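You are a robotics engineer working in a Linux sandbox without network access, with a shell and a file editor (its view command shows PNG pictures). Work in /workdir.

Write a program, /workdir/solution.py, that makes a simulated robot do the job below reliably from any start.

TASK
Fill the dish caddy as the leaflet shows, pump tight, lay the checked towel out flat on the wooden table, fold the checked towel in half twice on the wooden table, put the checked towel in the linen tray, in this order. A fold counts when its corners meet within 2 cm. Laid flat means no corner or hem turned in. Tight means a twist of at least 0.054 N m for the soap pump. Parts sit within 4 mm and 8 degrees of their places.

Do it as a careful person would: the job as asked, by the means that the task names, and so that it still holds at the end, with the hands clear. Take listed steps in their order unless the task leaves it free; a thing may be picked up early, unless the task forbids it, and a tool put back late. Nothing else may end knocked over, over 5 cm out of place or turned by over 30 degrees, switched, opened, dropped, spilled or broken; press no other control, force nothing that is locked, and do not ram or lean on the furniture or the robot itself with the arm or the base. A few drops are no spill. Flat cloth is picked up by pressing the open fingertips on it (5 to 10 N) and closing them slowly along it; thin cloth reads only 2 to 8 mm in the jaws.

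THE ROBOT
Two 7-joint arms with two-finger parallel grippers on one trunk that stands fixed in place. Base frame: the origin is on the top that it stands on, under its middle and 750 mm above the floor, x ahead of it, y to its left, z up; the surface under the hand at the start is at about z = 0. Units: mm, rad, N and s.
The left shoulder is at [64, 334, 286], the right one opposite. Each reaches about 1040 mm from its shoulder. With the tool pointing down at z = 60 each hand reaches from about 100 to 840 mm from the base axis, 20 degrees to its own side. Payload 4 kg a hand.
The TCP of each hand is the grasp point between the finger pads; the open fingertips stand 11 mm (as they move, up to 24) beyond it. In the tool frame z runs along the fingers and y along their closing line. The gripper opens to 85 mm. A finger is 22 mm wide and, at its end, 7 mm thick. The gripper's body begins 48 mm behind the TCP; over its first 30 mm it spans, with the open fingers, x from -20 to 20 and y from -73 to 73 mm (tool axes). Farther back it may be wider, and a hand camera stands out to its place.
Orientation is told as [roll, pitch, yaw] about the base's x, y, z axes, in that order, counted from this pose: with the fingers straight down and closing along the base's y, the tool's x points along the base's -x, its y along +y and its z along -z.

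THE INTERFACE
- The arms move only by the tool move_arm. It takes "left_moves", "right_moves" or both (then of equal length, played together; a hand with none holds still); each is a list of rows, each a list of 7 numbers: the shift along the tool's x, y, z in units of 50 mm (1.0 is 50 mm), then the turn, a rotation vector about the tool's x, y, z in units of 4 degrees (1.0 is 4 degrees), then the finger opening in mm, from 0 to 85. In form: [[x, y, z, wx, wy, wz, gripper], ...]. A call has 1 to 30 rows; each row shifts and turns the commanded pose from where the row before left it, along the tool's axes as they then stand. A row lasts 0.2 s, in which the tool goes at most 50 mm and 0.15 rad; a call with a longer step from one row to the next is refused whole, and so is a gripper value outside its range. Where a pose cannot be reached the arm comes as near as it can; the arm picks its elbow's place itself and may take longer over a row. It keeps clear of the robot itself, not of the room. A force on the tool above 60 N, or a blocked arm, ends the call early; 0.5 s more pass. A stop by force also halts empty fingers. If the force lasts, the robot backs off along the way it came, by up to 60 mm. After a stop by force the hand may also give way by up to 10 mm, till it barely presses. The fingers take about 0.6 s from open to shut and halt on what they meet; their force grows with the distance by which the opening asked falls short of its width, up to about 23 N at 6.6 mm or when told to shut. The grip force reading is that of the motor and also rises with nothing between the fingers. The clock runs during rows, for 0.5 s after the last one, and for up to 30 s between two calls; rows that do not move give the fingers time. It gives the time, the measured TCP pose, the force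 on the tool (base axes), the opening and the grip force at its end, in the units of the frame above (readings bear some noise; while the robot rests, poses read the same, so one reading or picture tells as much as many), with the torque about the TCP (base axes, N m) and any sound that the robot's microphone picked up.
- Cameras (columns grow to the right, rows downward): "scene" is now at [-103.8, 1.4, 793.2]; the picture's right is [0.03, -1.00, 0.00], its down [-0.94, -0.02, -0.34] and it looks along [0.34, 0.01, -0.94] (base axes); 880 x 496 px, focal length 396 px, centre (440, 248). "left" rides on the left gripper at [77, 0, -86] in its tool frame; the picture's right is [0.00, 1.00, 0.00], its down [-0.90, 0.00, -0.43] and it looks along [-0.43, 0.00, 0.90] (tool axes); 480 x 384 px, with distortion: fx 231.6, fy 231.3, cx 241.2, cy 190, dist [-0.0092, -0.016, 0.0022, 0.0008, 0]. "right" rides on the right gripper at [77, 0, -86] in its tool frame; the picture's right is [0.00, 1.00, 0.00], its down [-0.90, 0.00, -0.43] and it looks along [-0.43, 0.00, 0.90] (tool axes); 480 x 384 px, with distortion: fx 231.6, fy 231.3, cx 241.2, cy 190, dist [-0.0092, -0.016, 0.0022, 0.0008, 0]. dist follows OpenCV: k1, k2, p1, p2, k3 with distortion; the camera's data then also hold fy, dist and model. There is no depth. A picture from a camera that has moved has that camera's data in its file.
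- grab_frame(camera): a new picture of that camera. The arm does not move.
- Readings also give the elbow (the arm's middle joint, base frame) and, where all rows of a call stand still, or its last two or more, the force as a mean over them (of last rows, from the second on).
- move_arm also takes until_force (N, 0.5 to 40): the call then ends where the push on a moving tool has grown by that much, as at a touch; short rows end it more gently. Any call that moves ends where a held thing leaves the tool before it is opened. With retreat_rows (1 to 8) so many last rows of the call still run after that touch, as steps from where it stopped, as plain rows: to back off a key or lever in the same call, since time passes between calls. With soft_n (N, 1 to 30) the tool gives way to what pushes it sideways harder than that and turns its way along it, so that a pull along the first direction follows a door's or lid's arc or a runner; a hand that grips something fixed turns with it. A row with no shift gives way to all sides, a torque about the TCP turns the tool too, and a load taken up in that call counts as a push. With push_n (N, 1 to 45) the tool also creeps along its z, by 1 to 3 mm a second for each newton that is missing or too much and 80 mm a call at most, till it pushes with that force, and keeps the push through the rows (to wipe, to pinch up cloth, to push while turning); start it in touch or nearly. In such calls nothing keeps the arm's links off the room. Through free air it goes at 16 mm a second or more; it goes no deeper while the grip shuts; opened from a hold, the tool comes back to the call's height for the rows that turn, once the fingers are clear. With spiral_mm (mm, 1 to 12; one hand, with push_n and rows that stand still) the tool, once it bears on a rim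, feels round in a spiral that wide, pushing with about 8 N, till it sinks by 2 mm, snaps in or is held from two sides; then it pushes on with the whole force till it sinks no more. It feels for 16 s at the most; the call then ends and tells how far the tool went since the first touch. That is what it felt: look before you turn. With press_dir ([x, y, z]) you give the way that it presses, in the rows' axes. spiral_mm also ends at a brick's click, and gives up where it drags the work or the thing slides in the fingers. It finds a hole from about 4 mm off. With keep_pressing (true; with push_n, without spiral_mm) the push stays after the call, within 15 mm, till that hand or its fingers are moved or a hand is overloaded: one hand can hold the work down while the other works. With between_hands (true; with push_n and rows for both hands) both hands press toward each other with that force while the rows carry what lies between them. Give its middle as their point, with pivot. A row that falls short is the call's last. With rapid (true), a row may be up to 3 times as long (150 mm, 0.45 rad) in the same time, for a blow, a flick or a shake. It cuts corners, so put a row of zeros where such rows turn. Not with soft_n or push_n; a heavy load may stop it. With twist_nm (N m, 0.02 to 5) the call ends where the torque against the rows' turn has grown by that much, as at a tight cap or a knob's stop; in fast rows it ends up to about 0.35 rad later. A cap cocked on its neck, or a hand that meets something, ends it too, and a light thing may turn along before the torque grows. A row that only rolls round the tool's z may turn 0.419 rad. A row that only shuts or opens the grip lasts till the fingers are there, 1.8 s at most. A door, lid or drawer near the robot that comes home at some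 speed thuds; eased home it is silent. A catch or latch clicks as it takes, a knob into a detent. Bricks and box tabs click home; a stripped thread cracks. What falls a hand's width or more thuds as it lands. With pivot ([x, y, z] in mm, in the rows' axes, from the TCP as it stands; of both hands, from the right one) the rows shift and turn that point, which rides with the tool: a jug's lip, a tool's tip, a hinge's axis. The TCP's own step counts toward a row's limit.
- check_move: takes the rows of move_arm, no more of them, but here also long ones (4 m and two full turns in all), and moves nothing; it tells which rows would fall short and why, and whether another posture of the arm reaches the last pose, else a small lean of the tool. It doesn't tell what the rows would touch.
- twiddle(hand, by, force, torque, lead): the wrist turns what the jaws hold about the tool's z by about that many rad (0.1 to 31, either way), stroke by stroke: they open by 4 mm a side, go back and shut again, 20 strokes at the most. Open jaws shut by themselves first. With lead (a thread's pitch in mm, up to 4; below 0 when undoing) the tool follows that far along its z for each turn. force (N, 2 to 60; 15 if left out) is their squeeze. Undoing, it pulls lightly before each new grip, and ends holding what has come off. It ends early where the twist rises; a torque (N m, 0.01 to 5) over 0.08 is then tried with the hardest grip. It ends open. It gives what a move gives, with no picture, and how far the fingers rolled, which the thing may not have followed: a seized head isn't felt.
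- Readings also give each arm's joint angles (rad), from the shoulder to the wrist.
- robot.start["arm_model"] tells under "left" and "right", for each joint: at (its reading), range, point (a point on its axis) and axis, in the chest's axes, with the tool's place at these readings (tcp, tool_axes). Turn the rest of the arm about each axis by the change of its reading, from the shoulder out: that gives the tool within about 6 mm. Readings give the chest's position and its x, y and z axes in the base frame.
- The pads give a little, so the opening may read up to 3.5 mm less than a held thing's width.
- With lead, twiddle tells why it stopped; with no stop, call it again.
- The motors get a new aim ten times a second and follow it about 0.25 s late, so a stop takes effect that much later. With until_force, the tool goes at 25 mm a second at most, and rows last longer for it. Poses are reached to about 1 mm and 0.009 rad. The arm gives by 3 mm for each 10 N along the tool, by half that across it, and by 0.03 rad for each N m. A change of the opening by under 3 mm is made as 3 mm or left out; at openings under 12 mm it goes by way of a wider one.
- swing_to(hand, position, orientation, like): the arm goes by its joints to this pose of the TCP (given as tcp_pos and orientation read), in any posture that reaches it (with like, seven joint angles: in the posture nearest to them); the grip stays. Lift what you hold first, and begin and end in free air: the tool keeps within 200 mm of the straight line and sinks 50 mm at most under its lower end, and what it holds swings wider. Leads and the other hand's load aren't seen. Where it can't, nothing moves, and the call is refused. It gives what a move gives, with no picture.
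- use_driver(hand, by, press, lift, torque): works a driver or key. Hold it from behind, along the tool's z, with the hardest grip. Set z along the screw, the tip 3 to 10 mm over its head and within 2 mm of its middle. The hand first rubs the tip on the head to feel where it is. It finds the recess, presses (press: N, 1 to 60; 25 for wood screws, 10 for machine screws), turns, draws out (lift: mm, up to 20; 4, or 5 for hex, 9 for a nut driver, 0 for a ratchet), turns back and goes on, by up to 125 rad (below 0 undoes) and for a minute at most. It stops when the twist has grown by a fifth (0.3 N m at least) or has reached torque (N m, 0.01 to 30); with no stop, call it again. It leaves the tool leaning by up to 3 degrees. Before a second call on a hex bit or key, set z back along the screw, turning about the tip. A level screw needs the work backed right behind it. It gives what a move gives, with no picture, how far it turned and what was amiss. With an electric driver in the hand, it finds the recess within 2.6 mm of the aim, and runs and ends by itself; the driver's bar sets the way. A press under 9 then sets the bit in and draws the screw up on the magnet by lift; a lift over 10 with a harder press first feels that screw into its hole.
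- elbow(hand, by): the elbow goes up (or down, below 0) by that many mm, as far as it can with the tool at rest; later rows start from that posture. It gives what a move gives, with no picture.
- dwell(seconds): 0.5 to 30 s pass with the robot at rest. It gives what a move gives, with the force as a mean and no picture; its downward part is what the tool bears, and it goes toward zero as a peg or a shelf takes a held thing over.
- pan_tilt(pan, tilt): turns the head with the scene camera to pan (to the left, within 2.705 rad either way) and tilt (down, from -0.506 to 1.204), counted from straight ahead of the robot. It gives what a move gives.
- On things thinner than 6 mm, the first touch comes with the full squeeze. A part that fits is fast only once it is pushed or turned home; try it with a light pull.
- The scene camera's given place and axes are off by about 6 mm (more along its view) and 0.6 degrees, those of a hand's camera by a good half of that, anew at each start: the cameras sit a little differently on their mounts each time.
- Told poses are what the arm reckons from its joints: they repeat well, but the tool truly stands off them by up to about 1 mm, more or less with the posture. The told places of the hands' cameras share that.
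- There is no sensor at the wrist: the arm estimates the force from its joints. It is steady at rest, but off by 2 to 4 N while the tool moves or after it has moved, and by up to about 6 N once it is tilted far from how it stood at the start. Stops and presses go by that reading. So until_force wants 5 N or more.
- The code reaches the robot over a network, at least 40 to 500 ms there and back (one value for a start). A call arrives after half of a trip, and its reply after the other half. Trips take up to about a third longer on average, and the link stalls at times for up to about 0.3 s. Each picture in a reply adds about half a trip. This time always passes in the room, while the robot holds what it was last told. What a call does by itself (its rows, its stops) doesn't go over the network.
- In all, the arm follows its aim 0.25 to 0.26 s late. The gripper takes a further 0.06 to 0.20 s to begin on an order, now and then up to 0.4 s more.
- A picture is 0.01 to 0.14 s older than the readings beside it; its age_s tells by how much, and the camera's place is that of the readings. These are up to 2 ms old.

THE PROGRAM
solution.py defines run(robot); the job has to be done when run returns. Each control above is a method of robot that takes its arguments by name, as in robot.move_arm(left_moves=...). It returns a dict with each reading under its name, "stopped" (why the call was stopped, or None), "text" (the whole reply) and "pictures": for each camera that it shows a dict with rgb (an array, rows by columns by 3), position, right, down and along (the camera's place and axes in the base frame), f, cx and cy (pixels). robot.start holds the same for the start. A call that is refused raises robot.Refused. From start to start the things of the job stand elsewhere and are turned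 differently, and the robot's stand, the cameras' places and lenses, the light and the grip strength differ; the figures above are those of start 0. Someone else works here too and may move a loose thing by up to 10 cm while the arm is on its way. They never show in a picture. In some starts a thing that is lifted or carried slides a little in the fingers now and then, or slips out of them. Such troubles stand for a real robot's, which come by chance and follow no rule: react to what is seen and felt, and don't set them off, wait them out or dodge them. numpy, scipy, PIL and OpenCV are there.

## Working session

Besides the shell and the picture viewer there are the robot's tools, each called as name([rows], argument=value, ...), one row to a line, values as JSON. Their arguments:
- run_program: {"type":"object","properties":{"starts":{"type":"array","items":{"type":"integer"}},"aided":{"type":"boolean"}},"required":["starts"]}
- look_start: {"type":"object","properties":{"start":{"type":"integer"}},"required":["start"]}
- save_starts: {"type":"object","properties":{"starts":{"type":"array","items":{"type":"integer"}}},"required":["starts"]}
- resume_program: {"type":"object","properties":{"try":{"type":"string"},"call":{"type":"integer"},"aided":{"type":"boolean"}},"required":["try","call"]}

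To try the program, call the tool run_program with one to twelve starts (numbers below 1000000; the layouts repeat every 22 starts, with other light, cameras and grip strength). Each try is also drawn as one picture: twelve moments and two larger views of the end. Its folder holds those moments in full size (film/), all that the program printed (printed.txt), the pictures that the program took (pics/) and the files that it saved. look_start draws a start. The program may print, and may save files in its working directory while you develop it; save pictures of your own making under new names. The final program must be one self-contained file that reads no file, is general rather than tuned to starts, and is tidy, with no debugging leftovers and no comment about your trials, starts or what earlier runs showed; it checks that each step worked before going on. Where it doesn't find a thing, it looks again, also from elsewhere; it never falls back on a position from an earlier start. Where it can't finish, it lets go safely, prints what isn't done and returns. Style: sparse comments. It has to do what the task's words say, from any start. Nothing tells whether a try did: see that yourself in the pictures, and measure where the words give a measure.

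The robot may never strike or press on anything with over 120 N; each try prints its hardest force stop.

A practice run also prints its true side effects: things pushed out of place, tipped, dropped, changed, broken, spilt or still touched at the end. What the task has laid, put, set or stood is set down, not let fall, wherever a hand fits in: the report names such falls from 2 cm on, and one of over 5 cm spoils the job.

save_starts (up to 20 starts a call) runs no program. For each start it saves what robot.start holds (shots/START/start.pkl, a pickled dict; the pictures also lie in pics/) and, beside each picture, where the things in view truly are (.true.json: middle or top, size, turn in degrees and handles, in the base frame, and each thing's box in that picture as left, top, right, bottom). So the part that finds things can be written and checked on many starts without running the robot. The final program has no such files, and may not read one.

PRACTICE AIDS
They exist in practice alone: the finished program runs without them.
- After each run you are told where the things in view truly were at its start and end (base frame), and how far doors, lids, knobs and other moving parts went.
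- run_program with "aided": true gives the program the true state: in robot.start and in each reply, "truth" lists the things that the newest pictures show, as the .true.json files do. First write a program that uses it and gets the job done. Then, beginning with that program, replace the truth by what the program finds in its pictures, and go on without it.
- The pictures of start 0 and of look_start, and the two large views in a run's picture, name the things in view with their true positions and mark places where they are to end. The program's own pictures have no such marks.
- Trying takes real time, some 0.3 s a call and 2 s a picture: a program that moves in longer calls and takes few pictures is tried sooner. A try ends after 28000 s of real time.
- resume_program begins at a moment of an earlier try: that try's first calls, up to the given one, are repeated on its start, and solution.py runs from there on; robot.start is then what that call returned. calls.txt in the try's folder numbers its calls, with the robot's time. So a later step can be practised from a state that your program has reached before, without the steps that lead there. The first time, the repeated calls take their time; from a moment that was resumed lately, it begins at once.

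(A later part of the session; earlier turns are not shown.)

View /workdir/out/a.png

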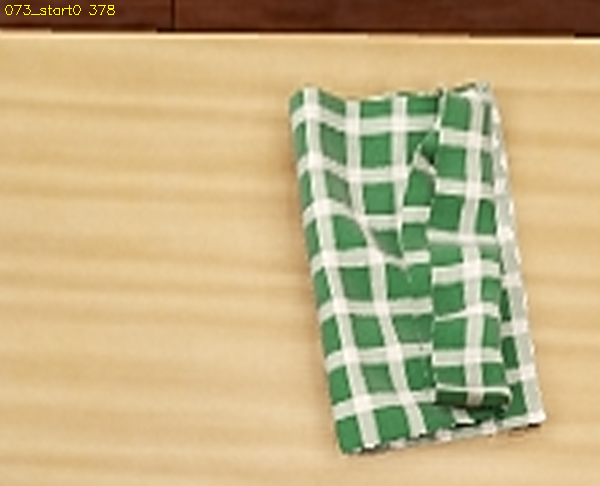

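```bash
cd /workdir; wc -l dev/*.py | tail -60; cat dev/core.py
```

```text
    24 dev/base0.py
   338 dev/caddy.py
   204 dev/cloth.py
   193 dev/cloth_v2.py
   367 dev/core.py
    34 dev/dbg.py
    68 dev/dbg2.py
    16 dev/e1.py
    24 dev/e2.py
    10 dev/e3.py
    18 dev/e4.py
   271 dev/exp_fold.py
    73 dev/exp_move.py
    13 dev/exp_screw.py
    19 dev/exp_survey.py
     5 dev/hc.py
    32 dev/mock.py
    18 dev/mont.py
   186 dev/parts.py
     6 dev/run_caddy.py
     8 dev/run_e.py
     8 dev/run_flat.py
    48 dev/run_x.py
   265 dev/shapes.py
    18 dev/sheet.py
    18 dev/sm.py
    11 dev/t1.py
    28 dev/t10.py
     7 dev/t11.py
    36 dev/t12.py
    13 dev/t13.py
    16 dev/t14.py
    10 dev/t15.py
    13 dev/t16.py
    13 dev/t17.py
    12 dev/t18.py
     9 dev/t19.py
    18 dev/t2.py
    12 dev/t20.py
    13 dev/t21.py
    19 dev/t22.py
    16 dev/t23.py
    14 dev/t3.py
    13 dev/t4.py
    17 dev/t5.py
    10 dev/t6.py
    63 dev/t7.py
     8 dev/t8.py
    21 dev/t9.py
    14 dev/top.py
   456 dev/towel.py
   265 dev/towel_old.py
   394 dev/towel_v2.py
    18 dev/tr.py
     5 dev/two.py
    10 dev/util.py
     1 dev/v.py
    25 dev/zoom.py
  3864 total
import collections
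import contextlib
import functools
import itertools
import math

import cv2
import numpy as np
from scipy import ndimage, spatial
from scipy.spatial.transform import Rotation

UP = np.array([0.0, 0.0, 1.0])
POINTING_DOWN = np.diag([-1.0, 1.0, -1.0])
HANDS = ("left", "right")
OPEN = 85.0
WRIST = 309.0
LENS = np.array([77.0, 0.0, -86.0])


class Failed(Exception):
    """A step did not work."""


class Slipped(Failed):
    """A held thing left the fingers."""


class Moved(Failed):
    """A thing no longer lies as it was seen."""


# ---------------------------------------------------------------- geometry

def vec(*a):
    return np.array(a, float)


def norm(v):
    return float(np.linalg.norm(v))


def unit(v):
    return np.asarray(v, float) / max(norm(v), 1e-9)


def rot(v):
    return Rotation.from_rotvec(np.asarray(v, float)).as_matrix()


def rotvec(R):
    return Rotation.from_matrix(R).as_rotvec()


def rz(a):
    c, s = math.cos(a), math.sin(a)
    return np.array([[c, -s, 0], [s, c, 0], [0, 0, 1.0]])


def heading(v):
    return math.atan2(v[1], v[0])


def flat(a):
    return vec(math.cos(a), math.sin(a), 0)


def wrap(a, period=2 * math.pi):
    return (a + period / 2) % period - period / 2


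def at_height(p, z):
    return vec(p[0], p[1], z)


def level_grid(low, high, res, z):
    x, y = np.meshgrid(np.arange(low[0], high[0], res), np.arange(low[1], high[1], res), indexing="ij")
    return np.stack([x, y, np.full(x.shape, float(z))], -1)


def disc(radius):
    n = 2 * int(round(radius)) + 1
    return cv2.getStructuringElement(cv2.MORPH_ELLIPSE, (n, n))


def down(yaw=0.0, lean=0.0):
    """Tool axes: fingers down, their tips leaning by `lean` toward the heading `yaw`."""
    return rz(yaw) @ rot([0, -lean, 0]) @ POINTING_DOWN


def spin_between(A, B):
    rel = B @ A.T
    return math.atan2(rel[1, 0] - rel[0, 1], rel[0, 0] + rel[1, 1])


def blend(start, goal, fractions, laps=0):
    """Poses on the straight line, with `laps` more turns about the vertical, and the angle turned."""
    (p0, R0), (p1, R1) = start, goal
    spin = spin_between(R0, R1)
    rest = rotvec(rz(-spin) @ R1 @ R0.T)
    spin += laps * 2 * math.pi
    return [(p0 + (p1 - p0) * t, rz(spin * t) @ rot(rest * t) @ R0) for t in fractions], abs(spin) + norm(rest)


def eased(n):
    t = np.arange(1, n + 1) / n
    return t * t * (3 - 2 * t)


# ---------------------------------------------------------------- the robot

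def tip_length(width):
    """How far the fingertips stand beyond the TCP."""
    return 24 - 13 * ((width - 10) / 75) ** 2


def hand_blocks(width):
    """Convex pieces of fingers and palm in the tool frame, as (z, y from, y to, half x) sections."""
    e, g = tip_length(width), width / 2
    finger = [[(e, g, g + 7, 11), (e - 18, g, g + 13, 11), (e - 38, g, g + 15, 11)],
              [(e - 36, g + 1, g + 17, 14), (e - 50, g + 1, g + 23, 17), (e - 62, g + 1, g + 31, 18)],
              [(e - 52, g, g + 20, 19), (-80, 8, 48 + g * 0.6, 19), (-100, 8, 48 + g * 0.4, 19)]]
    blocks = [[(x, s * y, z) for z, a, b, half in part for y in (a, b) for x in (-half, half)]
              for part in finger for s in (-1, 1)]
    blocks.append([(x, y, z) for z, half in ((-48, 20), (-100, 36)) for y in (-32, 32) for x in (-half, half)])
    return [np.array(b, float) for b in blocks]


class Arm:
    """Kinematics of one arm."""

    def __init__(self, model, chest):
        self.zero = np.array(model["at"])
        self.limit = np.array(model["range"])
        self.point = np.array(model["point"]) + chest
        self.axis = np.array([unit(a) for a in model["axis"]])
        self.tcp = np.array(model["tcp"]) + chest
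        self.axes = np.array(model["tool_axes"]).T

    def forward(self, q):
        turns = Rotation.from_rotvec(self.axis * (q - self.zero)[:, None]).as_matrix()
        R, t, points, axes = np.eye(3), np.zeros(3), [], []
        for p, a, T in zip(self.point, self.axis, turns):
            points.append(R @ p + t)
            axes.append(R @ a)
            t = R @ (p - T @ p) + t
            R = R @ T
        return R @ self.tcp + t, R @ self.axes, np.array(points), np.array(axes)

    def follow(self, q, p, R, steps=8):
        """The joint angles nearest to q that reach the pose, and the miss in mm."""
        miss = 1e9
        for _ in range(steps):
            tp, tR, points, axes = self.forward(q)
            err = np.r_[p - tp, 300 * rotvec(R @ tR.T)]
            miss = norm(err)
            if miss < 0.5:
                break
            J = np.vstack([np.cross(axes, tp - points).T, 300 * axes.T])
            step = J.T @ np.linalg.solve(J @ J.T + 100 * np.eye(6), err)
            q = q + step * min(1, 0.5 / max(norm(step), 1e-9))
        return q, miss

    def margin(self, q):
        return float(np.min(np.minimum(q - self.limit[:, 0], self.limit[:, 1] - q)))

    def solve(self, p, R):
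        """The elbow-up posture for a pose and its margin to the joints' ends (below 0: out of reach)."""
        out = heading(p - WRIST * R[:, 2] - self.point[0])
        q = vec(out * np.sign(self.axis[0, 2]), 0.4, 0, 1.6, 0, 1.15, 0)
        _, tR, _, axes = self.forward(q)
        q[6] = spin_between(tR, R) * np.sign(axes[6, 2])
        q, miss = self.follow(q, p, R, 25)
        q = wrap(q)
        return q, min(self.margin(q), q[3] - 0.3) if miss < 2 else -1.0


class View:
    """A picture with its camera."""

    def __init__(self, picture):
        self.tool = None
        self.rgb = np.ascontiguousarray(picture["rgb"])
        self.h, self.w = self.rgb.shape[:2]
        self.pos = np.array(picture["position"], float)
        u, _, vt = np.linalg.svd(np.array([picture[k] for k in ("right", "down", "along")], float).T)
        self.R = u @ vt
        self.f = vec(picture["f"], picture.get("fy", picture["f"]))
        self.c = vec(picture["cx"], picture["cy"]) - 0.5
        self.dist = np.array(picture.get("dist", np.zeros(5)), float)
        self.told = self.pos, self.R
        self.free = np.ones((self.h, self.w), np.uint8)

    def mount(self, offset):
        """Corrects the camera's place by a shift (mm) and a turn (mrad) in its own axes."""
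        pos, R = self.told
        self.pos, self.R = pos + R @ offset[:3], R @ rot(offset[3:] / 1000)

    def mask_hand(self, p, R, width):
        self.tool = p, R
        for block in hand_blocks(width):
            hull = cv2.convexHull(np.clip(self.project(p + block @ R.T), -2000, 2000).astype(np.int32))
            cv2.fillConvexPoly(self.free, hull, 0)
        self.free = cv2.erode(self.free, disc(10))

    def sees(self, P):
        uv = self.project(P)
        u, v = np.rint(uv[..., 0]).astype(int), np.rint(uv[..., 1]).astype(int)
        inside = (u >= 2) & (u < self.w - 2) & (v >= 2) & (v < self.h - 2) & ((P - self.pos) @ self.R[:, 2] > 20)
        return inside & (self.free[np.clip(v, 0, self.h - 1), np.clip(u, 0, self.w - 1)] > 0)

    def distort(self, n):
        k1, k2, p1, p2, k3 = self.dist
        x, y = n[..., 0], n[..., 1]
        r2 = np.minimum(x * x + y * y, 2.2)
        k = 1 + r2 * (k1 + r2 * (k2 + r2 * k3))
        return np.stack([x * k + 2 * p1 * x * y + p2 * (r2 + 2 * x * x),
                         y * k + 2 * p2 * x * y + p1 * (r2 + 2 * y * y)], -1)

    def project(self, P):
        c = (np.asarray(P, float) - self.pos) @ self.R
        return self.distort(c[..., :2] / np.maximum(c[..., 2:], 1.0)) * self.f + self.c

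    def rays(self, uv):
        goal = (np.asarray(uv, float) - self.c) / self.f
        n = goal.copy()
        for _ in range(6):
            n += goal - self.distort(n)
        d = np.concatenate([n, np.ones(n.shape[:-1] + (1,))], -1) @ self.R.T
        return d / np.linalg.norm(d, axis=-1, keepdims=True)

    def on_plane(self, uv, z=0.0):
        d = self.rays(uv)
        return self.pos + d * (z - self.pos[2]) / np.minimum(d[..., 2:], -1e-3)


class Rig:
    """Moves the hands along poses and takes pictures."""

    def __init__(self, robot):
        self.robot = robot
        self.now = robot.start
        chest = np.array(robot.start["chest position"])
        self.arm = {h: Arm(robot.start["arm_model"][h], chest) for h in HANDS}
        self.grip = {h: OPEN if self.width(h) > 20 else 0.0 for h in HANDS}
        self.offset = {camera: np.zeros(6) for camera in HANDS + ("scene",)}

    def pos(self, hand):
        return np.array(self.now[hand + "_tcp_pos"], float)

    def axes(self, hand):
        return Rotation.from_euler("xyz", self.now[hand + "_orientation"]).as_matrix() @ POINTING_DOWN

    def pose(self, hand):
        return self.pos(hand), self.axes(hand)

    def joints(self, hand):
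        return np.array(self.now[hand + "_joint angles"], float)

    def width(self, hand):
        return self.now[hand + "_width"]

    def force(self, hand):
        return np.array(self.now[hand + "_wrist_force"], float)

    def call(self, name, **args):
        try:
            self.now = getattr(self.robot, name)(**args)
        except self.robot.Refused as why:
            raise Failed(f"{name} was refused: {why}")
        stopped = self.now["stopped"]
        if stopped and "left the tool" in stopped:
            raise Slipped(stopped)
        return stopped

    def look(self, camera):
        view = View(self.robot.grab_frame(camera=camera)["pictures"][camera])
        view.mount(self.offset[camera])
        if camera in HANDS:
            view.mask_hand(*self.pose(camera), self.width(camera))
        return view

    def trace(self, paths, grips=None, **options):
        """Sends each hand through its list of poses, one row each. Returns why it stopped, if it did."""
        rows = {}
        for hand, poses in paths.items():
            p0, R0 = self.pose(hand)
            rows[hand] = []
            for i, (p, R) in enumerate(poses):
                grip = self.grip[hand] if grips is None else grips[i]
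                row = *(R0.T @ (p - p0) / 50), *(rotvec(R0.T @ R) / math.radians(4)), grip
                rows[hand].append([float(x) for x in row])
                p0, R0 = p, R
            self.grip[hand] = rows[hand][-1][-1]
        for i in range(0, max(map(len, rows.values())), 30):
            stopped = self.call("move_arm", **{h + "_moves": r[i:i + 30] for h, r in rows.items()}, **options)
            if stopped:
                return stopped
        return None

    def route(self, hand, goal):
        """Which way round the wrist should turn: (margin to the joints' ends, laps, angle)."""
        arm, start, options = self.arm[hand], self.pose(hand), []
        for laps in (0, 1, -1):
            angle = blend(start, goal, [], laps)[1]
            if laps and (angle > 7.5 or options[0][0] >= 0):
                continue
            n = math.ceil(max(angle / 0.4, norm(goal[0] - start[0]) / 70, 1))
            q, worst = self.joints(hand), 0.0
            for p, R in blend(start, goal, np.arange(1, n + 1) / n, laps)[0]:
                q, miss = arm.follow(q, p, R)
                worst = min(worst, arm.margin(q), 0 if miss < 3 else -1)
            options.append((worst, laps, angle))
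        return max(options, key=lambda o: o[0] - 0.01 * o[2])

    def move(self, goals, step=45, ease=False, **options):
        """Straight lines to a pose for one hand or both. A stop that was not asked for is a failure."""
        routes = {h: self.route(h, goal) for h, goal in goals.items()}
        rows = max(max(norm(goals[h][0] - self.pos(h)) / step, r[2] / 0.14) for h, r in routes.items())
        n = max(1, math.ceil(rows * (1.5 if ease else 1)))
        fractions = eased(n) if ease else np.arange(1, n + 1) / n
        stopped = self.trace({h: blend(self.pose(h), goal, fractions, routes[h][1])[0]
                              for h, goal in goals.items()}, **options)
        if options:
            return stopped
        if stopped:
            raise Failed(stopped)
        for hand, (p, R) in goals.items():
            if norm(self.pos(hand) - p) > 12 or norm(rotvec(self.axes(hand).T @ R)) > 0.12:
                raise Failed(f"the {hand} hand fell short of its goal")
        return None

    def shift(self, hands, by, **options):
        return self.move({h: (self.pos(h) + by, self.axes(h)) for h in hands}, **options)

    def set_grip(self, hands, width):
        self.trace({h: [self.pose(h)] for h in hands}, [width])

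    def raise_elbow(self, hand):
        best = self.arm[hand].forward(self.arm[hand].solve(*self.pose(hand))[0])[2][3]
        elbow = np.array(self.now[hand + "_elbow"])
        if norm(elbow - best) > 110 and best[2] > elbow[2] + 10:
            self.call("elbow", hand=hand, by=float(best[2] - elbow[2]))

    def fly(self, goals, height):
        """Up to a safe height, across, and down to the goals."""
        low = {h: (at_height(self.pos(h), height), self.axes(h)) for h in goals if self.pos(h)[2] < height - 5}
        if low:
            self.move(low)
        across = {h: (at_height(p, max(p[2], height)), R) for h, (p, R) in goals.items()}
        for hand, (p, R) in across.items():
            self.raise_elbow(hand)
            if self.route(hand, (p, R))[0] < -0.08:
                self.swing(hand, p, R)
        self.move(across)
        for hand in goals:
            self.raise_elbow(hand)
        if any(p[2] < height for p, _ in goals.values()):
            self.move(goals)

    def swing(self, hand, p, R):
        """Changes the arm's posture by its joints, well above the table."""
        high = 330
        if self.pos(hand)[2] < high - 5:
            self.move({hand: (at_height(self.pos(hand), high), self.axes(hand))})
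        p = at_height(p, max(p[2], high))
        self.call("swing_to", hand=hand, position=p.tolist(), like=self.arm[hand].solve(p, R)[0].tolist(),
                  orientation=Rotation.from_matrix(R @ POINTING_DOWN).as_euler("xyz").tolist())
```

```bash
cd /workdir; cat dev/cloth.py
```

```text
# ---------------------------------------------------------------- seeing the towel

LENGTH, BREADTH, CHECK = 492.0, 328.0, 33.0
SIZES = (LENGTH, BREADTH), (BREADTH, LENGTH / 2), (LENGTH / 2, BREADTH / 2)
DIAGONAL = math.hypot(LENGTH, BREADTH)


def tints(rgb, blur=0.8):
    """Log ratios that don't depend on brightness: green over red, and red over blue."""
    log = np.log(cv2.GaussianBlur(rgb.astype(np.float32), (0, 0), blur) + 8)
    return log[..., 1] - log[..., 0], log[..., 0] - log[..., 2]


def largest(mask):
    n, labels, stats, _ = cv2.connectedComponentsWithStats(mask.astype(np.uint8))
    return labels == 1 + np.argmax(stats[1:, cv2.CC_STAT_AREA]) if n > 1 else mask.astype(bool)


class Plan:
    """A picture laid onto a level plane: rows run along x, columns along y."""

    def __init__(self, view, low, high, res, z):
        self.low, self.high, self.res, self.z = vec(*low[:2]), high, res, z
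        self.points = level_grid(low, high, res, z)
        uv = view.project(self.points).astype(np.float32)
        self.rgb = cv2.remap(view.rgb, uv[..., 0], uv[..., 1], cv2.INTER_LINEAR)
        self.seen = view.sees(self.points)

    def sample(self, image, P):
        index = (np.asarray(P)[..., :2] - self.low) / self.res
        return ndimage.map_coordinates(image.astype(np.float32), np.moveaxis(index, -1, 0), order=1)

    def outline(self, mask):
        contours = cv2.findContours(mask.astype(np.uint8), cv2.RETR_EXTERNAL, cv2.CHAIN_APPROX_NONE)[0]
        c = max(contours, key=len)[:, 0]
        return self.points[c[:, 1], c[:, 0]]


class Corner:
    """A place to pinch: a tip, the way into the cloth and, at a true corner, its two hems."""

    def __init__(self, point, inward, hems=None, score=0.0):
        self.point, self.inward, self.hems, self.score = point, unit(inward), hems, score


def fit_line(points):
    middle = points.mean(0)
    _, s, vt = np.linalg.svd(points - middle, full_matrices=False)
    return middle, vt[0], s[1] / math.sqrt(len(points))


def crossing(p, d, q, e):
    return p + d * np.linalg.lstsq(np.c_[d, -e], q - p, rcond=None)[0][0]


def sides(ring):
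    return np.linalg.norm(ring - np.roll(ring, -1, 0), axis=1)


class Cloth(Plan):
    """The towel as it lies on the table."""

    def __init__(self, view, low, high, res=1.5, z=2.0):
        super().__init__(view, low, high, res, z)
        self.green, warm = tints(self.rgb)
        green = cv2.morphologyEx(((self.green > 0.3) & self.seen).astype(np.uint8), cv2.MORPH_OPEN, disc(1))
        body = self.body = largest(cv2.morphologyEx(green, cv2.MORPH_CLOSE, disc(14 / res)))
        if body.sum() * res ** 2 < 1500:
            raise Failed("the towel is not in sight")
        away = ndimage.distance_transform_edt(~body) * res
        white = np.percentile(warm[body & self.seen], 90)
        wood = warm[(away > 14) & (away < 60) & self.seen & (warm > white + 0.15)]
        limit = white + 0.45 * ((np.median(wood) if wood.size else white + 0.6) - white)
        mask = (((warm < limit) | (green > 0)) & (away < 15) & self.seen).astype(np.uint8)
        mask = cv2.morphologyEx(cv2.morphologyEx(mask, cv2.MORPH_CLOSE, disc(2)), cv2.MORPH_OPEN, disc(2))
        self.mask = ndimage.binary_fill_holes(largest(mask))
        self.area = self.mask.sum() * res ** 2
        self.edge = self.outline(self.mask)
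        self.centre = self.points[self.mask].mean(0)
        self.corners = self.find_corners()

    def weave(self, point, a, b, size=62):
        """How well the checks run along a and b, undisturbed, in the square at point (0 to 1)."""
        t = np.arange(4, size, 2.0)
        P = point + t[:, None, None] * a + t[None, :, None] * b
        if self.sample(self.seen, P).mean() < 0.9:
            return 0.0
        patch = self.sample(self.green, P)
        patch = (patch - patch.mean()) / (np.linalg.norm(patch - patch.mean()) + 1e-6)
        period, phase = (g.reshape(-1, 1) for g in np.meshgrid(CHECK * vec(0.9, 1, 1.1, 1.2), np.arange(0, 1, 0.05)))
        stripes = np.clip((np.abs((t / period - phase) % 1 - 0.5) - 0.15) * 8 + 0.5, 0, 1)
        along_a, along_b = (stripes[np.argmax(stripes @ (m - m.mean()) / stripes.std(1))]
                            for m in (patch.mean(1), patch.mean(0)))
        model = np.outer(along_a, along_b)
        return float(np.sum(patch * model) / (np.linalg.norm(model - model.mean()) + 1e-6))

    def tips(self, span=30):
        """Indices of the outline's sharpest outward points."""
        k = int(span / self.res / 1.15)
        chord = (np.roll(self.edge, k, 0) + np.roll(self.edge, -k, 0)) / 2
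        sharp = np.linalg.norm(chord - self.edge, axis=1) * (self.sample(self.mask, chord) > 0.5)
        peaks = (sharp == ndimage.maximum_filter1d(sharp, 2 * k, mode="wrap")) & (sharp > 0.35 * span)
        return np.flatnonzero(peaks)

    def find_corners(self):
        """The towel's own corners that lie flat and free: square, straight and true to the weave."""
        found, steps = [], np.arange(1, int(70 / self.res))
        clear = cv2.erode(self.seen.astype(np.uint8), disc(3), borderValue=0)
        for i in self.tips():
            tip, lines = self.edge[i], []
            for way in (1, -1):
                side = self.edge[(i + way * steps) % len(self.edge)]
                r = np.linalg.norm(side - tip, axis=1)
                side = side[(r > 7) & (r < 52)]
                if len(side) > 12 and r.max() > 48 and self.sample(clear, side).mean() > 0.9:
                    middle, d, rms = fit_line(side)
                    lines.append((middle, d * np.sign(d @ (middle - tip)), rms))
            if len(lines) < 2:
                continue
            (p, a, rms_a), (q, b, rms_b) = lines
            point = crossing(p, a, q, b)
            if max(rms_a, rms_b) < 2.2 and abs(a @ b) < 0.34 and norm(point - tip) < 9:
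                score = self.weave(point, a, b)
                if score > 0.68 and all(norm(point - c.point) > 20 for c in found):
                    found.append(Corner(point, a + b, (a, b), score))
        return found

    def extremity(self, way, near=None):
        """The outline's farthest point along a direction, as a place to pinch."""
        edge = self.edge if near is None else self.edge[np.linalg.norm(self.edge - near, axis=1) < 90]
        if not len(edge):
            raise Failed("the towel is not where it was")
        point = edge[np.argmax(edge @ way)]
        around = self.points[self.mask & (np.linalg.norm(self.points - point, axis=-1) < 45)]
        return Corner(point, around.mean(0) - point)

    def corner_near(self, point, reach):
        near = [c for c in self.corners if norm(c.point - point) < reach]
        return min(near, key=lambda c: norm(c.point - point), default=None)

    def long_hems(self):
        """Pairs of corners (left one first) with a long hem stretched between them."""
        pairs = []
        for a in self.corners:
            for b in self.corners:
                d = a.point - b.point
                if d[1] > 0 and -65 < norm(d) - LENGTH < 20 and \
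                        max(h @ unit(d) for h in b.hems) > 0.9 and max(-h @ unit(d) for h in a.hems) > 0.9:
                    pairs.append((a, b))
        return sorted(pairs, key=lambda pair: -norm(pair[0].point - pair[1].point))

    def hem_from(self, corner, way):
        """The far end of the straight piece of outline that leaves a corner along one of its hems."""
        start = np.argmin(np.linalg.norm(self.edge - corner.point, axis=1))
        walk = np.roll(self.edge, -start, 0) - corner.point
        walk = walk if walk[20] @ way > walk[-20] @ way else walk[::-1]
        end = 30
        while end < len(walk) // 2:
            middle, d, _ = fit_line(walk[:end])
            if np.abs(np.cross(walk[:end + 5] - middle, d)[:, 2]).max() > 7:
                break
            end += 5
        return corner.point + walk[end - 1]

    def bounds(self, edge):
        """The least rectangle round an outline, as a ring of corners that begins with a long side."""
        ring = [at_height(p, self.z) for p in cv2.boxPoints(cv2.minAreaRect(edge[:, :2].astype(np.float32)))]
        return np.roll(ring, int(norm(ring[0] - ring[1]) < norm(ring[1] - ring[2])), 0)

    def rectangle(self, size, slack=(13, 13), stray=8):
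        """The ring of corners if the towel lies as a rectangle of this size, with no more slack in its sides."""
        ring, lines = self.bounds(self.edge), []
        if np.abs(sides(ring)[:2] - size).max() > 40:
            return None
        for a, b in zip(ring, np.roll(ring, -1, 0)):
            along, off = (self.edge - a) @ unit(b - a), np.abs(np.cross(self.edge - a, unit(b - a))[:, 2])
            side = self.edge[(np.abs(along / norm(b - a) - 0.5) < 0.4) & (off < 45)]
            lines.append(fit_line(side if len(side) > 20 else np.array([a, b]))[:2])
        ring = np.array([crossing(*lines[i - 1], *lines[i]) for i in range(4)])
        polygon, excess = ring[:, :2].astype(np.float32), sides(ring) - np.tile(size, 2)
        off = [abs(cv2.pointPolygonTest(polygon, (float(x), float(y)), True)) for x, y, _ in self.edge[::2]]
        note('rect', size, excess, 'stray %.1f'%np.percentile(off, 98))
        return ring if excess.max() < 13 and min(excess + np.tile(slack, 2)) > 0 and np.percentile(off, 98) < stray else None

    def all_corners(self, slack, stray=8):
        """The four corners in a ring, if the towel lies open and none of them is turned in."""
        ring = self.rectangle(SIZES[0], slack, stray)
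        corners = [None] if ring is None else [self.corner_near(p, stray + 4) for p in ring]
        return corners if all(corners) else None

    def lies_folded_in(self, tray):
        edge = self.outline(self.body)
        excess = sides(self.bounds(edge))[:2] - SIZES[2]
        note('in tray', np.abs(tray.own(edge)).max(0), excess)
        return np.all(np.abs(tray.own(edge)[:, :2]) < (156, 116)) and excess.min() > -35 and excess.max() < 16

    def has_moved(self, view):
        """Whether a newer picture shows green where there was none."""
        green = tints(Plan(view, self.low, self.high, self.res, self.z).rgb)[0] > 0.3
        before = cv2.dilate((self.green > 0.2).astype(np.uint8), disc(2)) > 0
        note('moved? %.3f'%(np.sum(green & ~before)/(green.sum()+1)))
        return np.sum(green & ~before) > 0.08 * green.sum() + 150
```

```bash
cd /workdir; sed -n 1,330p dev/towel.py
```

```text
# ---------------------------------------------------------------- the tray

TRAY = Shape([(np.vstack([lathe((18, 0), (18, 28), middle=c, sides=24) for c in frame((274, 194), (0, 0, 0))]), "grey")],
             spacing=8)
RIM = vec(0, -113, 32)
LEVEL = (15, 15, 0.01, 0.01, 0.01, 80)


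def reaching(arm, p, yaw):
    """Tool axes for a point: fingers down, leaning no more than it takes, their tips level if that will do."""
    out = heading(p - arm.point[0])
    leans = sorted(np.arange(-0.7, 1.3, 0.05), key=abs)
    for way, lean in [(yaw, a) for a in leans if abs(a) < 0.42] + [(out, a) for a in leans]:
        q, margin = arm.solve(p, down(way, lean) @ rz(way - out - math.pi))
        if margin > 0.06 and q[3] > 0.55:
            return down(way, lean) @ rz(way - yaw)
    raise Failed("a place is out of reach")


class Tray:
    """Finds the linen tray and slides it by its rim with the left hand."""

    def __init__(self, rig):
        self.rig, self.home, self.seen, self.aside = rig, None, None, False

    def find(self):
        rig = self.rig
        for y in (-150, -60, 300):
            rig.fly({"right": (vec(380, -420, 300), down(1.57))}, 250)
            rig.fly({"left": (vec(520, y, 330), reaching(rig.arm["left"], vec(520, y, 330), -2.5))}, 250)
            view = rig.look("scene")
            guesses = Evidence([view], (60, -350), (620, 560), TRAY.tones, 5, 32).guesses(
                TRAY, [(np.eye(3), turns(180, 4) - math.pi / 2, [0])], 3)
            tray = max((refine(guess, [view], spread=LEVEL) for guess in guesses), key=lambda t: t.score)
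            if tray.score > SURE:
                self.seen = tray
                return tray, view
        raise Failed("the linen tray was not found")

    def true_scene_camera(self):
        """Measures the tray with the right hand's camera, and corrects the scene camera's mount by it."""
        rig, views = self.rig, []
        tray, view = self.find()
        rig.fly({"left": (vec(330, 420, 330), down(-1.57))}, 250)
        for yaw, slant in ((1.5, 0.3), (2.1, 0.4)):
            p, R = eye(tray.p, yaw, 370, slant)
            rig.fly({"right": (p, R)}, 200)
            views.append(rig.look("right"))
        true = settle(tray.nudged, LEVEL, views, reaches=(16, 12, 8, 6, 4, 3, 2, 1.5))

        def place(x):
            rig.offset["scene"] = x
            view.mount(x)
            return true

        if true.score < SURE or settle(place, (6, 6, 8, 10, 10, 10), [view], reaches=(12, 9, 6, 4, 3, 2, 1.5)).score < SURE:
            rig.offset["scene"] = np.zeros(6)
            raise Failed("the linen tray is not where it was")

    def slide(self, goal):
        rig, hand = self.rig, "left"
        for _ in range(TRIES):
            tray, _ = self.find()
            if norm(tray.p - goal.p) < 15 and norm(rotvec(tray.R.T @ goal.R)) < 0.1:
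                return
            start, end = ((t.world(RIM), down(heading(-t.R[:, 0]))) for t in (tray, goal))
            try:
                rig.grip[hand] = 40.0
                rig.fly({hand: (start[0] + 45 * UP, start[1])}, 130)
                if not rig.move({hand: start}, step=12, until_force=10):
                    rig.trace({hand: [start] * 5}, [30, 20, 10, 0, 0])
                    if 2 < rig.width(hand) < 7:
                        self.home = self.home or tray
                        rig.move({hand: (end[0] + 2 * UP, end[1])}, step=25, ease=True)
            except Failed as why:
                print(f"linen tray: {why}")
            rig.set_grip([hand], 30)
            rig.shift([hand], 70 * UP)
        raise Failed("the linen tray could not be moved")

    def set_aside(self, y):
        self.slide(Thing(TRAY, (385, y, 0)))
        self.aside = True

    def bring_back(self):
        self.slide(self.home or self.seen)
        self.aside = False


# ---------------------------------------------------------------- holding cloth

SIDE = {"left": 1, "right": -1}
ABREAST = math.pi / 2
TIPS = 24.0
INSET, SWEEP = 24.0, 30.0
ROUNDS = 40
PRESS, MORE, FOLD2 = 6, 4, (62, 14)
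Spot = collections.namedtuple("Spot", "point yaw inward", defaults=[np.zeros(3)])


def fingertips(arm, tip, yaw, tilt=np.zeros(3)):
    """The pose that puts the shut fingertips at a point."""
    R = rot(tilt) @ reaching(arm, tip + TIPS * UP, yaw)
    return tip - TIPS * R[:, 2], R


def wrist_room(arm, stops):
    """How far the wrist stays from the end of its turn through these (point, yaw)."""
    angles = np.array([yaw - heading(p - arm.point[0]) for p, yaw in stops])
    angles += angles[0] % (2 * math.pi) - angles[0]
    return min(angles.min(), 2 * math.pi - angles.max(), 0.45)


class Hold:
    """One hand or both that take the towel by their spots and carry it as one."""

    def __init__(self, rig, spots, ahead=()):
        self.rig, self.spots = rig, spots
        self.bearing = heading(spots["left"].point - spots["right"].point) if len(spots) == 2 else 0.0
        self.measure([spot.point for spot in spots.values()])

        def merit(twist):
            facing = sum(math.cos(twist[hand]) * SIDE[hand] > 0.5 for hand in spots)
            room = [wrist_room(rig.arm[hand], [(self.place(hand, centre, bearing), twist[hand] + bearing)
                                               for centre, bearing in [(self.centre, self.bearing), *ahead]])
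                    for hand in spots]
            return sum(room) - 0.1 * facing - 10 * (facing == 2 and self.half < 135)

        self.twist = max(({hand: spots[hand].yaw - self.bearing + flip for hand, flip in zip(spots, flips)}
                          for flips in itertools.product((0, math.pi), repeat=len(spots))), key=merit)

    def measure(self, points=None):
        points = points or [self.rig.pos(hand) + TIPS * self.rig.axes(hand)[:, 2] for hand in self.spots]
        self.centre, self.half = np.mean(points, axis=0), norm((points[0] - points[-1])[:2]) / 2

    def place(self, hand, centre, bearing):
        return centre + SIDE[hand] * self.half * flat(bearing)

    def poses(self, centre, bearing):
        return {hand: fingertips(self.rig.arm[hand], self.place(hand, centre, bearing), self.twist[hand] + bearing)
                for hand in self.spots}

    def over_spots(self, z, tilt=0.0):
        return {hand: fingertips(self.rig.arm[hand], at_height(spot.point, z), self.twist[hand] + self.bearing,
                                 tilt * np.cross(spot.inward, UP)) for hand, spot in self.spots.items()}

    def stroke(self, widths, shifts, push):
        """Shuts or opens the fingers on the table; at a hem the hand goes along, so that the inner finger rests."""
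        rig = self.rig
        rig.trace({hand: [(rig.pos(hand) + spot.inward * shift, rig.axes(hand)) for shift in shifts]
                   for hand, spot in self.spots.items()}, widths, push_n=push)

    def press(self, opening, push, tilt=0.0):
        self.rig.move(self.over_spots(6, tilt), step=25)
        self.stroke([opening] * 6, [0] * 6, push)

    def pinch(self, opening, push, tilt):
        """Presses the open fingertips on the cloth and closes them along it."""
        rig = self.rig
        self.press(opening, push, tilt)
        widths = [*np.linspace(opening, 0, round(opening / 7.5) + 1)[1:], 0, 0, 0, 0]
        self.stroke(widths, [0.45 * (opening - width) for width in [opening, opening, *widths[:-2]]], push)
        self.measure()
        self.carry([at_height(self.centre, 28)], step=12)
        if not all(1 < rig.width(hand) < 16 for hand in self.spots):
            note('  MISS', [rig.width(h) for h in self.spots])
            self.carry([at_height(self.centre, 8)], step=12)
            let_go(rig, self.spots)
            raise Failed("the pinch missed the cloth")

    def carry(self, points, bearing=None, step=35):
        """Takes the middle between the fingertips through these points. A turn is made on the way to the first."""
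        rig, bearing = self.rig, self.bearing if bearing is None else bearing
        paths = {hand: [rig.pose(hand)] for hand in self.spots}
        for centre in points:
            goals, turn = self.poses(centre, bearing), bearing - self.bearing
            angle = max(blend(paths[hand][-1], goal, [])[1] for hand, goal in goals.items())
            n = math.ceil(max((norm(centre - self.centre) + abs(turn) * self.half) / step, angle / 0.09, 1))
            for hand, goal in goals.items():
                fractions = np.arange(1, n + 1) / n
                for t, (p, R) in zip(fractions, blend(paths[hand][-1], goal, fractions)[0]):
                    bulge = flat(self.bearing + t * turn) - (1 - t) * flat(self.bearing) - t * flat(bearing)
                    paths[hand].append((p + SIDE[hand] * self.half * bulge, R))
            self.centre, self.bearing = centre, bearing
        stopped = rig.trace({hand: path[1:] for hand, path in paths.items()})
        if stopped or any(norm(rig.pos(hand) - path[-1][0]) > 15 for hand, path in paths.items()):
            raise Failed(stopped or "a hand fell short of its goal")

    def stretch(self):
        """Moves the hands apart till the cloth between them is taut."""
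        self.half = DIAGONAL / 2 - 20
        self.rig.move(self.poses(self.centre, self.bearing), step=4, until_force=6)
        self.measure()
        self.half -= 5

    def smooth_out(self):
        """Lets go while pressing, so that the outer fingers stroke the pinched corners flat."""
        self.stroke([0] * 4, [0] * 4, 8)
        with contextlib.suppress(Slipped):
            self.stroke([*np.linspace(13, 56, 7), 56, 56], -np.linspace(0, SWEEP, 9), 8)
        let_go(self.rig, self.spots, 56)


def let_go(rig, hands, opening=40):
    with contextlib.suppress(Slipped):
        if any(rig.grip[hand] < opening for hand in hands):
            rig.trace({hand: [rig.pose(hand)] * 4 for hand in hands}, [15, opening, opening, opening])
    rig.grip.update({hand: opening for hand in hands})
    with contextlib.suppress(Slipped):
        rig.shift(hands, 70 * UP, step=25)


# ---------------------------------------------------------------- the towel's steps

class Towel:
    """Lays the towel out, folds it twice and puts it in the tray."""

    def __init__(self, rig, middle):
        self.rig, self.middle, self.tray = rig, middle, Tray(rig)
        self.brink = self.last = self.folds = None
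        self.smoothed, self.random = 0, np.random.default_rng(0)

    def park(self, hands=HANDS):
        self.rig.fly({hand: (vec(370, self.middle + SIDE[hand] * 460, 290), down(-SIDE[hand] * 1.57))
                      for hand in hands}, 150)

    def see(self):
        return Cloth(self.rig.look("scene"), (100, self.middle - 390), (self.brink + 20, self.middle + 400))

    def find_brink(self):
        """Where the table ends, far from the robot."""
        self.park()
        plan = Plan(self.rig.look("scene"), (450, self.middle - 250), (700, self.middle + 250), 2, 0)
        fall = np.diff(cv2.GaussianBlur(plan.rgb, (0, 0), 1).mean(2), axis=0)
        self.brink = float(plan.points[np.argmin(np.median(fall, axis=1)), 0, 0]) - 6

    def can_pinch(self, hand, point):
        return (190 < norm(at_height(point - self.rig.arm[hand].point[0], 0)) < 710 and norm(point[:2]) > 130 and
                point[0] < self.brink - 6 and point[1] > self.middle - 375)

    def hover(self, cloth, spots, ahead, opening, tilt=0.0):
        """Brings the hands over their spots, and makes sure that the towel still lies as it was seen."""
        rig, hold = self.rig, Hold(self.rig, spots, ahead)
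        rig.grip.update({hand: opening for hand in spots})
        rig.fly(hold.over_spots(80, tilt), 140)
        if cloth.has_moved(rig.look("scene")):
            raise Moved("the towel has been moved")
        return hold

    def take(self, cloth, spots, ahead=(), opening=38, push=8, tilt=0.0):
        hold = self.hover(cloth, spots, ahead, opening, tilt)
        hold.pinch(opening, push, tilt)
        return hold

    def by_hands(self, pair):
        spots = dict(zip(HANDS, sorted(pair, key=lambda spot: -spot.point[1])))
        return spots if all(self.can_pinch(hand, spot.point) for hand, spot in spots.items()) else None

    def trail(self, hand):
        """Lifts the towel clear by one hand and lays it across the table, or in a heap if the tray is there."""
        rig, side, arm = self.rig, SIDE[hand], self.rig.arm[hand]
        rig.move({hand: fingertips(arm, at_height(rig.pos(hand), 280), heading(-rig.axes(hand)[:, 0]))})
        start, end = (side * 260, -side * 210) if self.tray.aside else (-200, -220)
        rig.move({hand: fingertips(arm, vec(450, self.middle + start, 545), -side * 2.2)}, ease=True)
        rig.move({hand: fingertips(arm, vec(380, self.middle + end, 21), -side * 2.2)}, step=40)
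        self.last = rig.pos(hand)
        let_go(rig, [hand])

    def draw_out(self, cloth):
        """A first or fresh start: hangs the towel from a corner or a tip."""
        ways = [flat(a) for a in self.random.uniform(0, 2 * math.pi, 10)]
        away = cloth.centre if self.last is None else self.last
        for tip in cloth.corners + sorted(map(cloth.extremity, ways), key=lambda c: -norm(c.point - away)):
            point = tip.point + 28 * tip.inward
            for hand in HANDS[::1 if point[1] > 0 else -1]:
                if self.can_pinch(hand, point):
                    self.take(cloth, {hand: Spot(point, heading(tip.inward))}, opening=42)
                    return self.trail(hand)
        raise Failed("the towel is out of reach")

    def pairs(self, cloth):
        """Two spots to hold the towel by and the way to go on, the most promising first."""
        def by_edge(corner, toward):
            along, across = sorted(corner.hems, key=lambda hem: -hem @ (toward - corner.point))
            return Spot(corner.point + INSET * along + 13 * across, heading(along) + math.pi / 2, along)

        def by_corner(corner, toward):
            along, across = sorted(corner.hems, key=lambda hem: -hem @ (toward - corner.point))
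            return Spot(corner.point + 20 * along + 30 * across, heading(along))

        def by_tip(tip, toward):
            way = unit(tip.inward + unit(toward - tip.point))
            return Spot(tip.point + 28 * way, heading(way))

        for a, b in cloth.long_hems():
            yield self.lay_out, by_edge(a, b.point), by_edge(b, a.point)
        hems = [(c, cloth.hem_from(c, c.hems[k]), c.hems[1 - k]) for c in cloth.corners for k in (0, 1)]
        for corner, end, across in sorted(hems, key=lambda h: -norm(h[1] - h[0].point)):
            way = unit(end - corner.point)
            if norm(end - corner.point) > BREADTH + 20:
                yield self.spread, by_corner(corner, end), Spot(end - 45 * way + 30 * across, heading(way))
        for corner, i in itertools.product(cloth.corners, cloth.tips()):
            span = cloth.edge[i] - corner.point
            if -100 < norm(span) - LENGTH < 15 and max(hem @ unit(span) for hem in corner.hems) > 0.96:
                tip = cloth.extremity(unit(span), cloth.edge[i])
                yield self.spread, by_corner(corner, tip.point), by_tip(tip, corner.point)
        hull = cloth.edge[spatial.ConvexHull(cloth.edge[:, :2]).vertices]
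        a, b = max(itertools.combinations(hull, 2), key=lambda pair: norm(pair[0] - pair[1]))
        if norm(a - b) > 400:
            yield self.spread, by_tip(cloth.extremity(a - b), b), by_tip(cloth.extremity(b - a), a)

    def lanes(self, y):
        return [(vec(x, y, 0), ABREAST) for x in (self.brink, 250)]

    def draw_in(self, hold, x):
        """Hangs the cloth beyond the table's edge and draws it back over the edge, so that it trails flat."""
        y, out = hold.centre[1], self.brink + 50
        hold.carry([vec(out, y, hold.centre[2]), vec(out, y, 66), vec(out - 110, y, 31), vec(x, y, 21)], step=25)

    def spread(self, cloth, spots):
        """Opens the towel further, from any two places."""
        hold = self.take(cloth, spots, self.lanes(self.middle))
        hold.half -= 5
        hold.carry([at_height(hold.centre, 180)], step=45)
        hold.carry([vec(450, self.middle, 310)], ABREAST)
        hold.stretch()
        self.draw_in(hold, self.brink - 240)
        while hold.centre[0] > 215:
```

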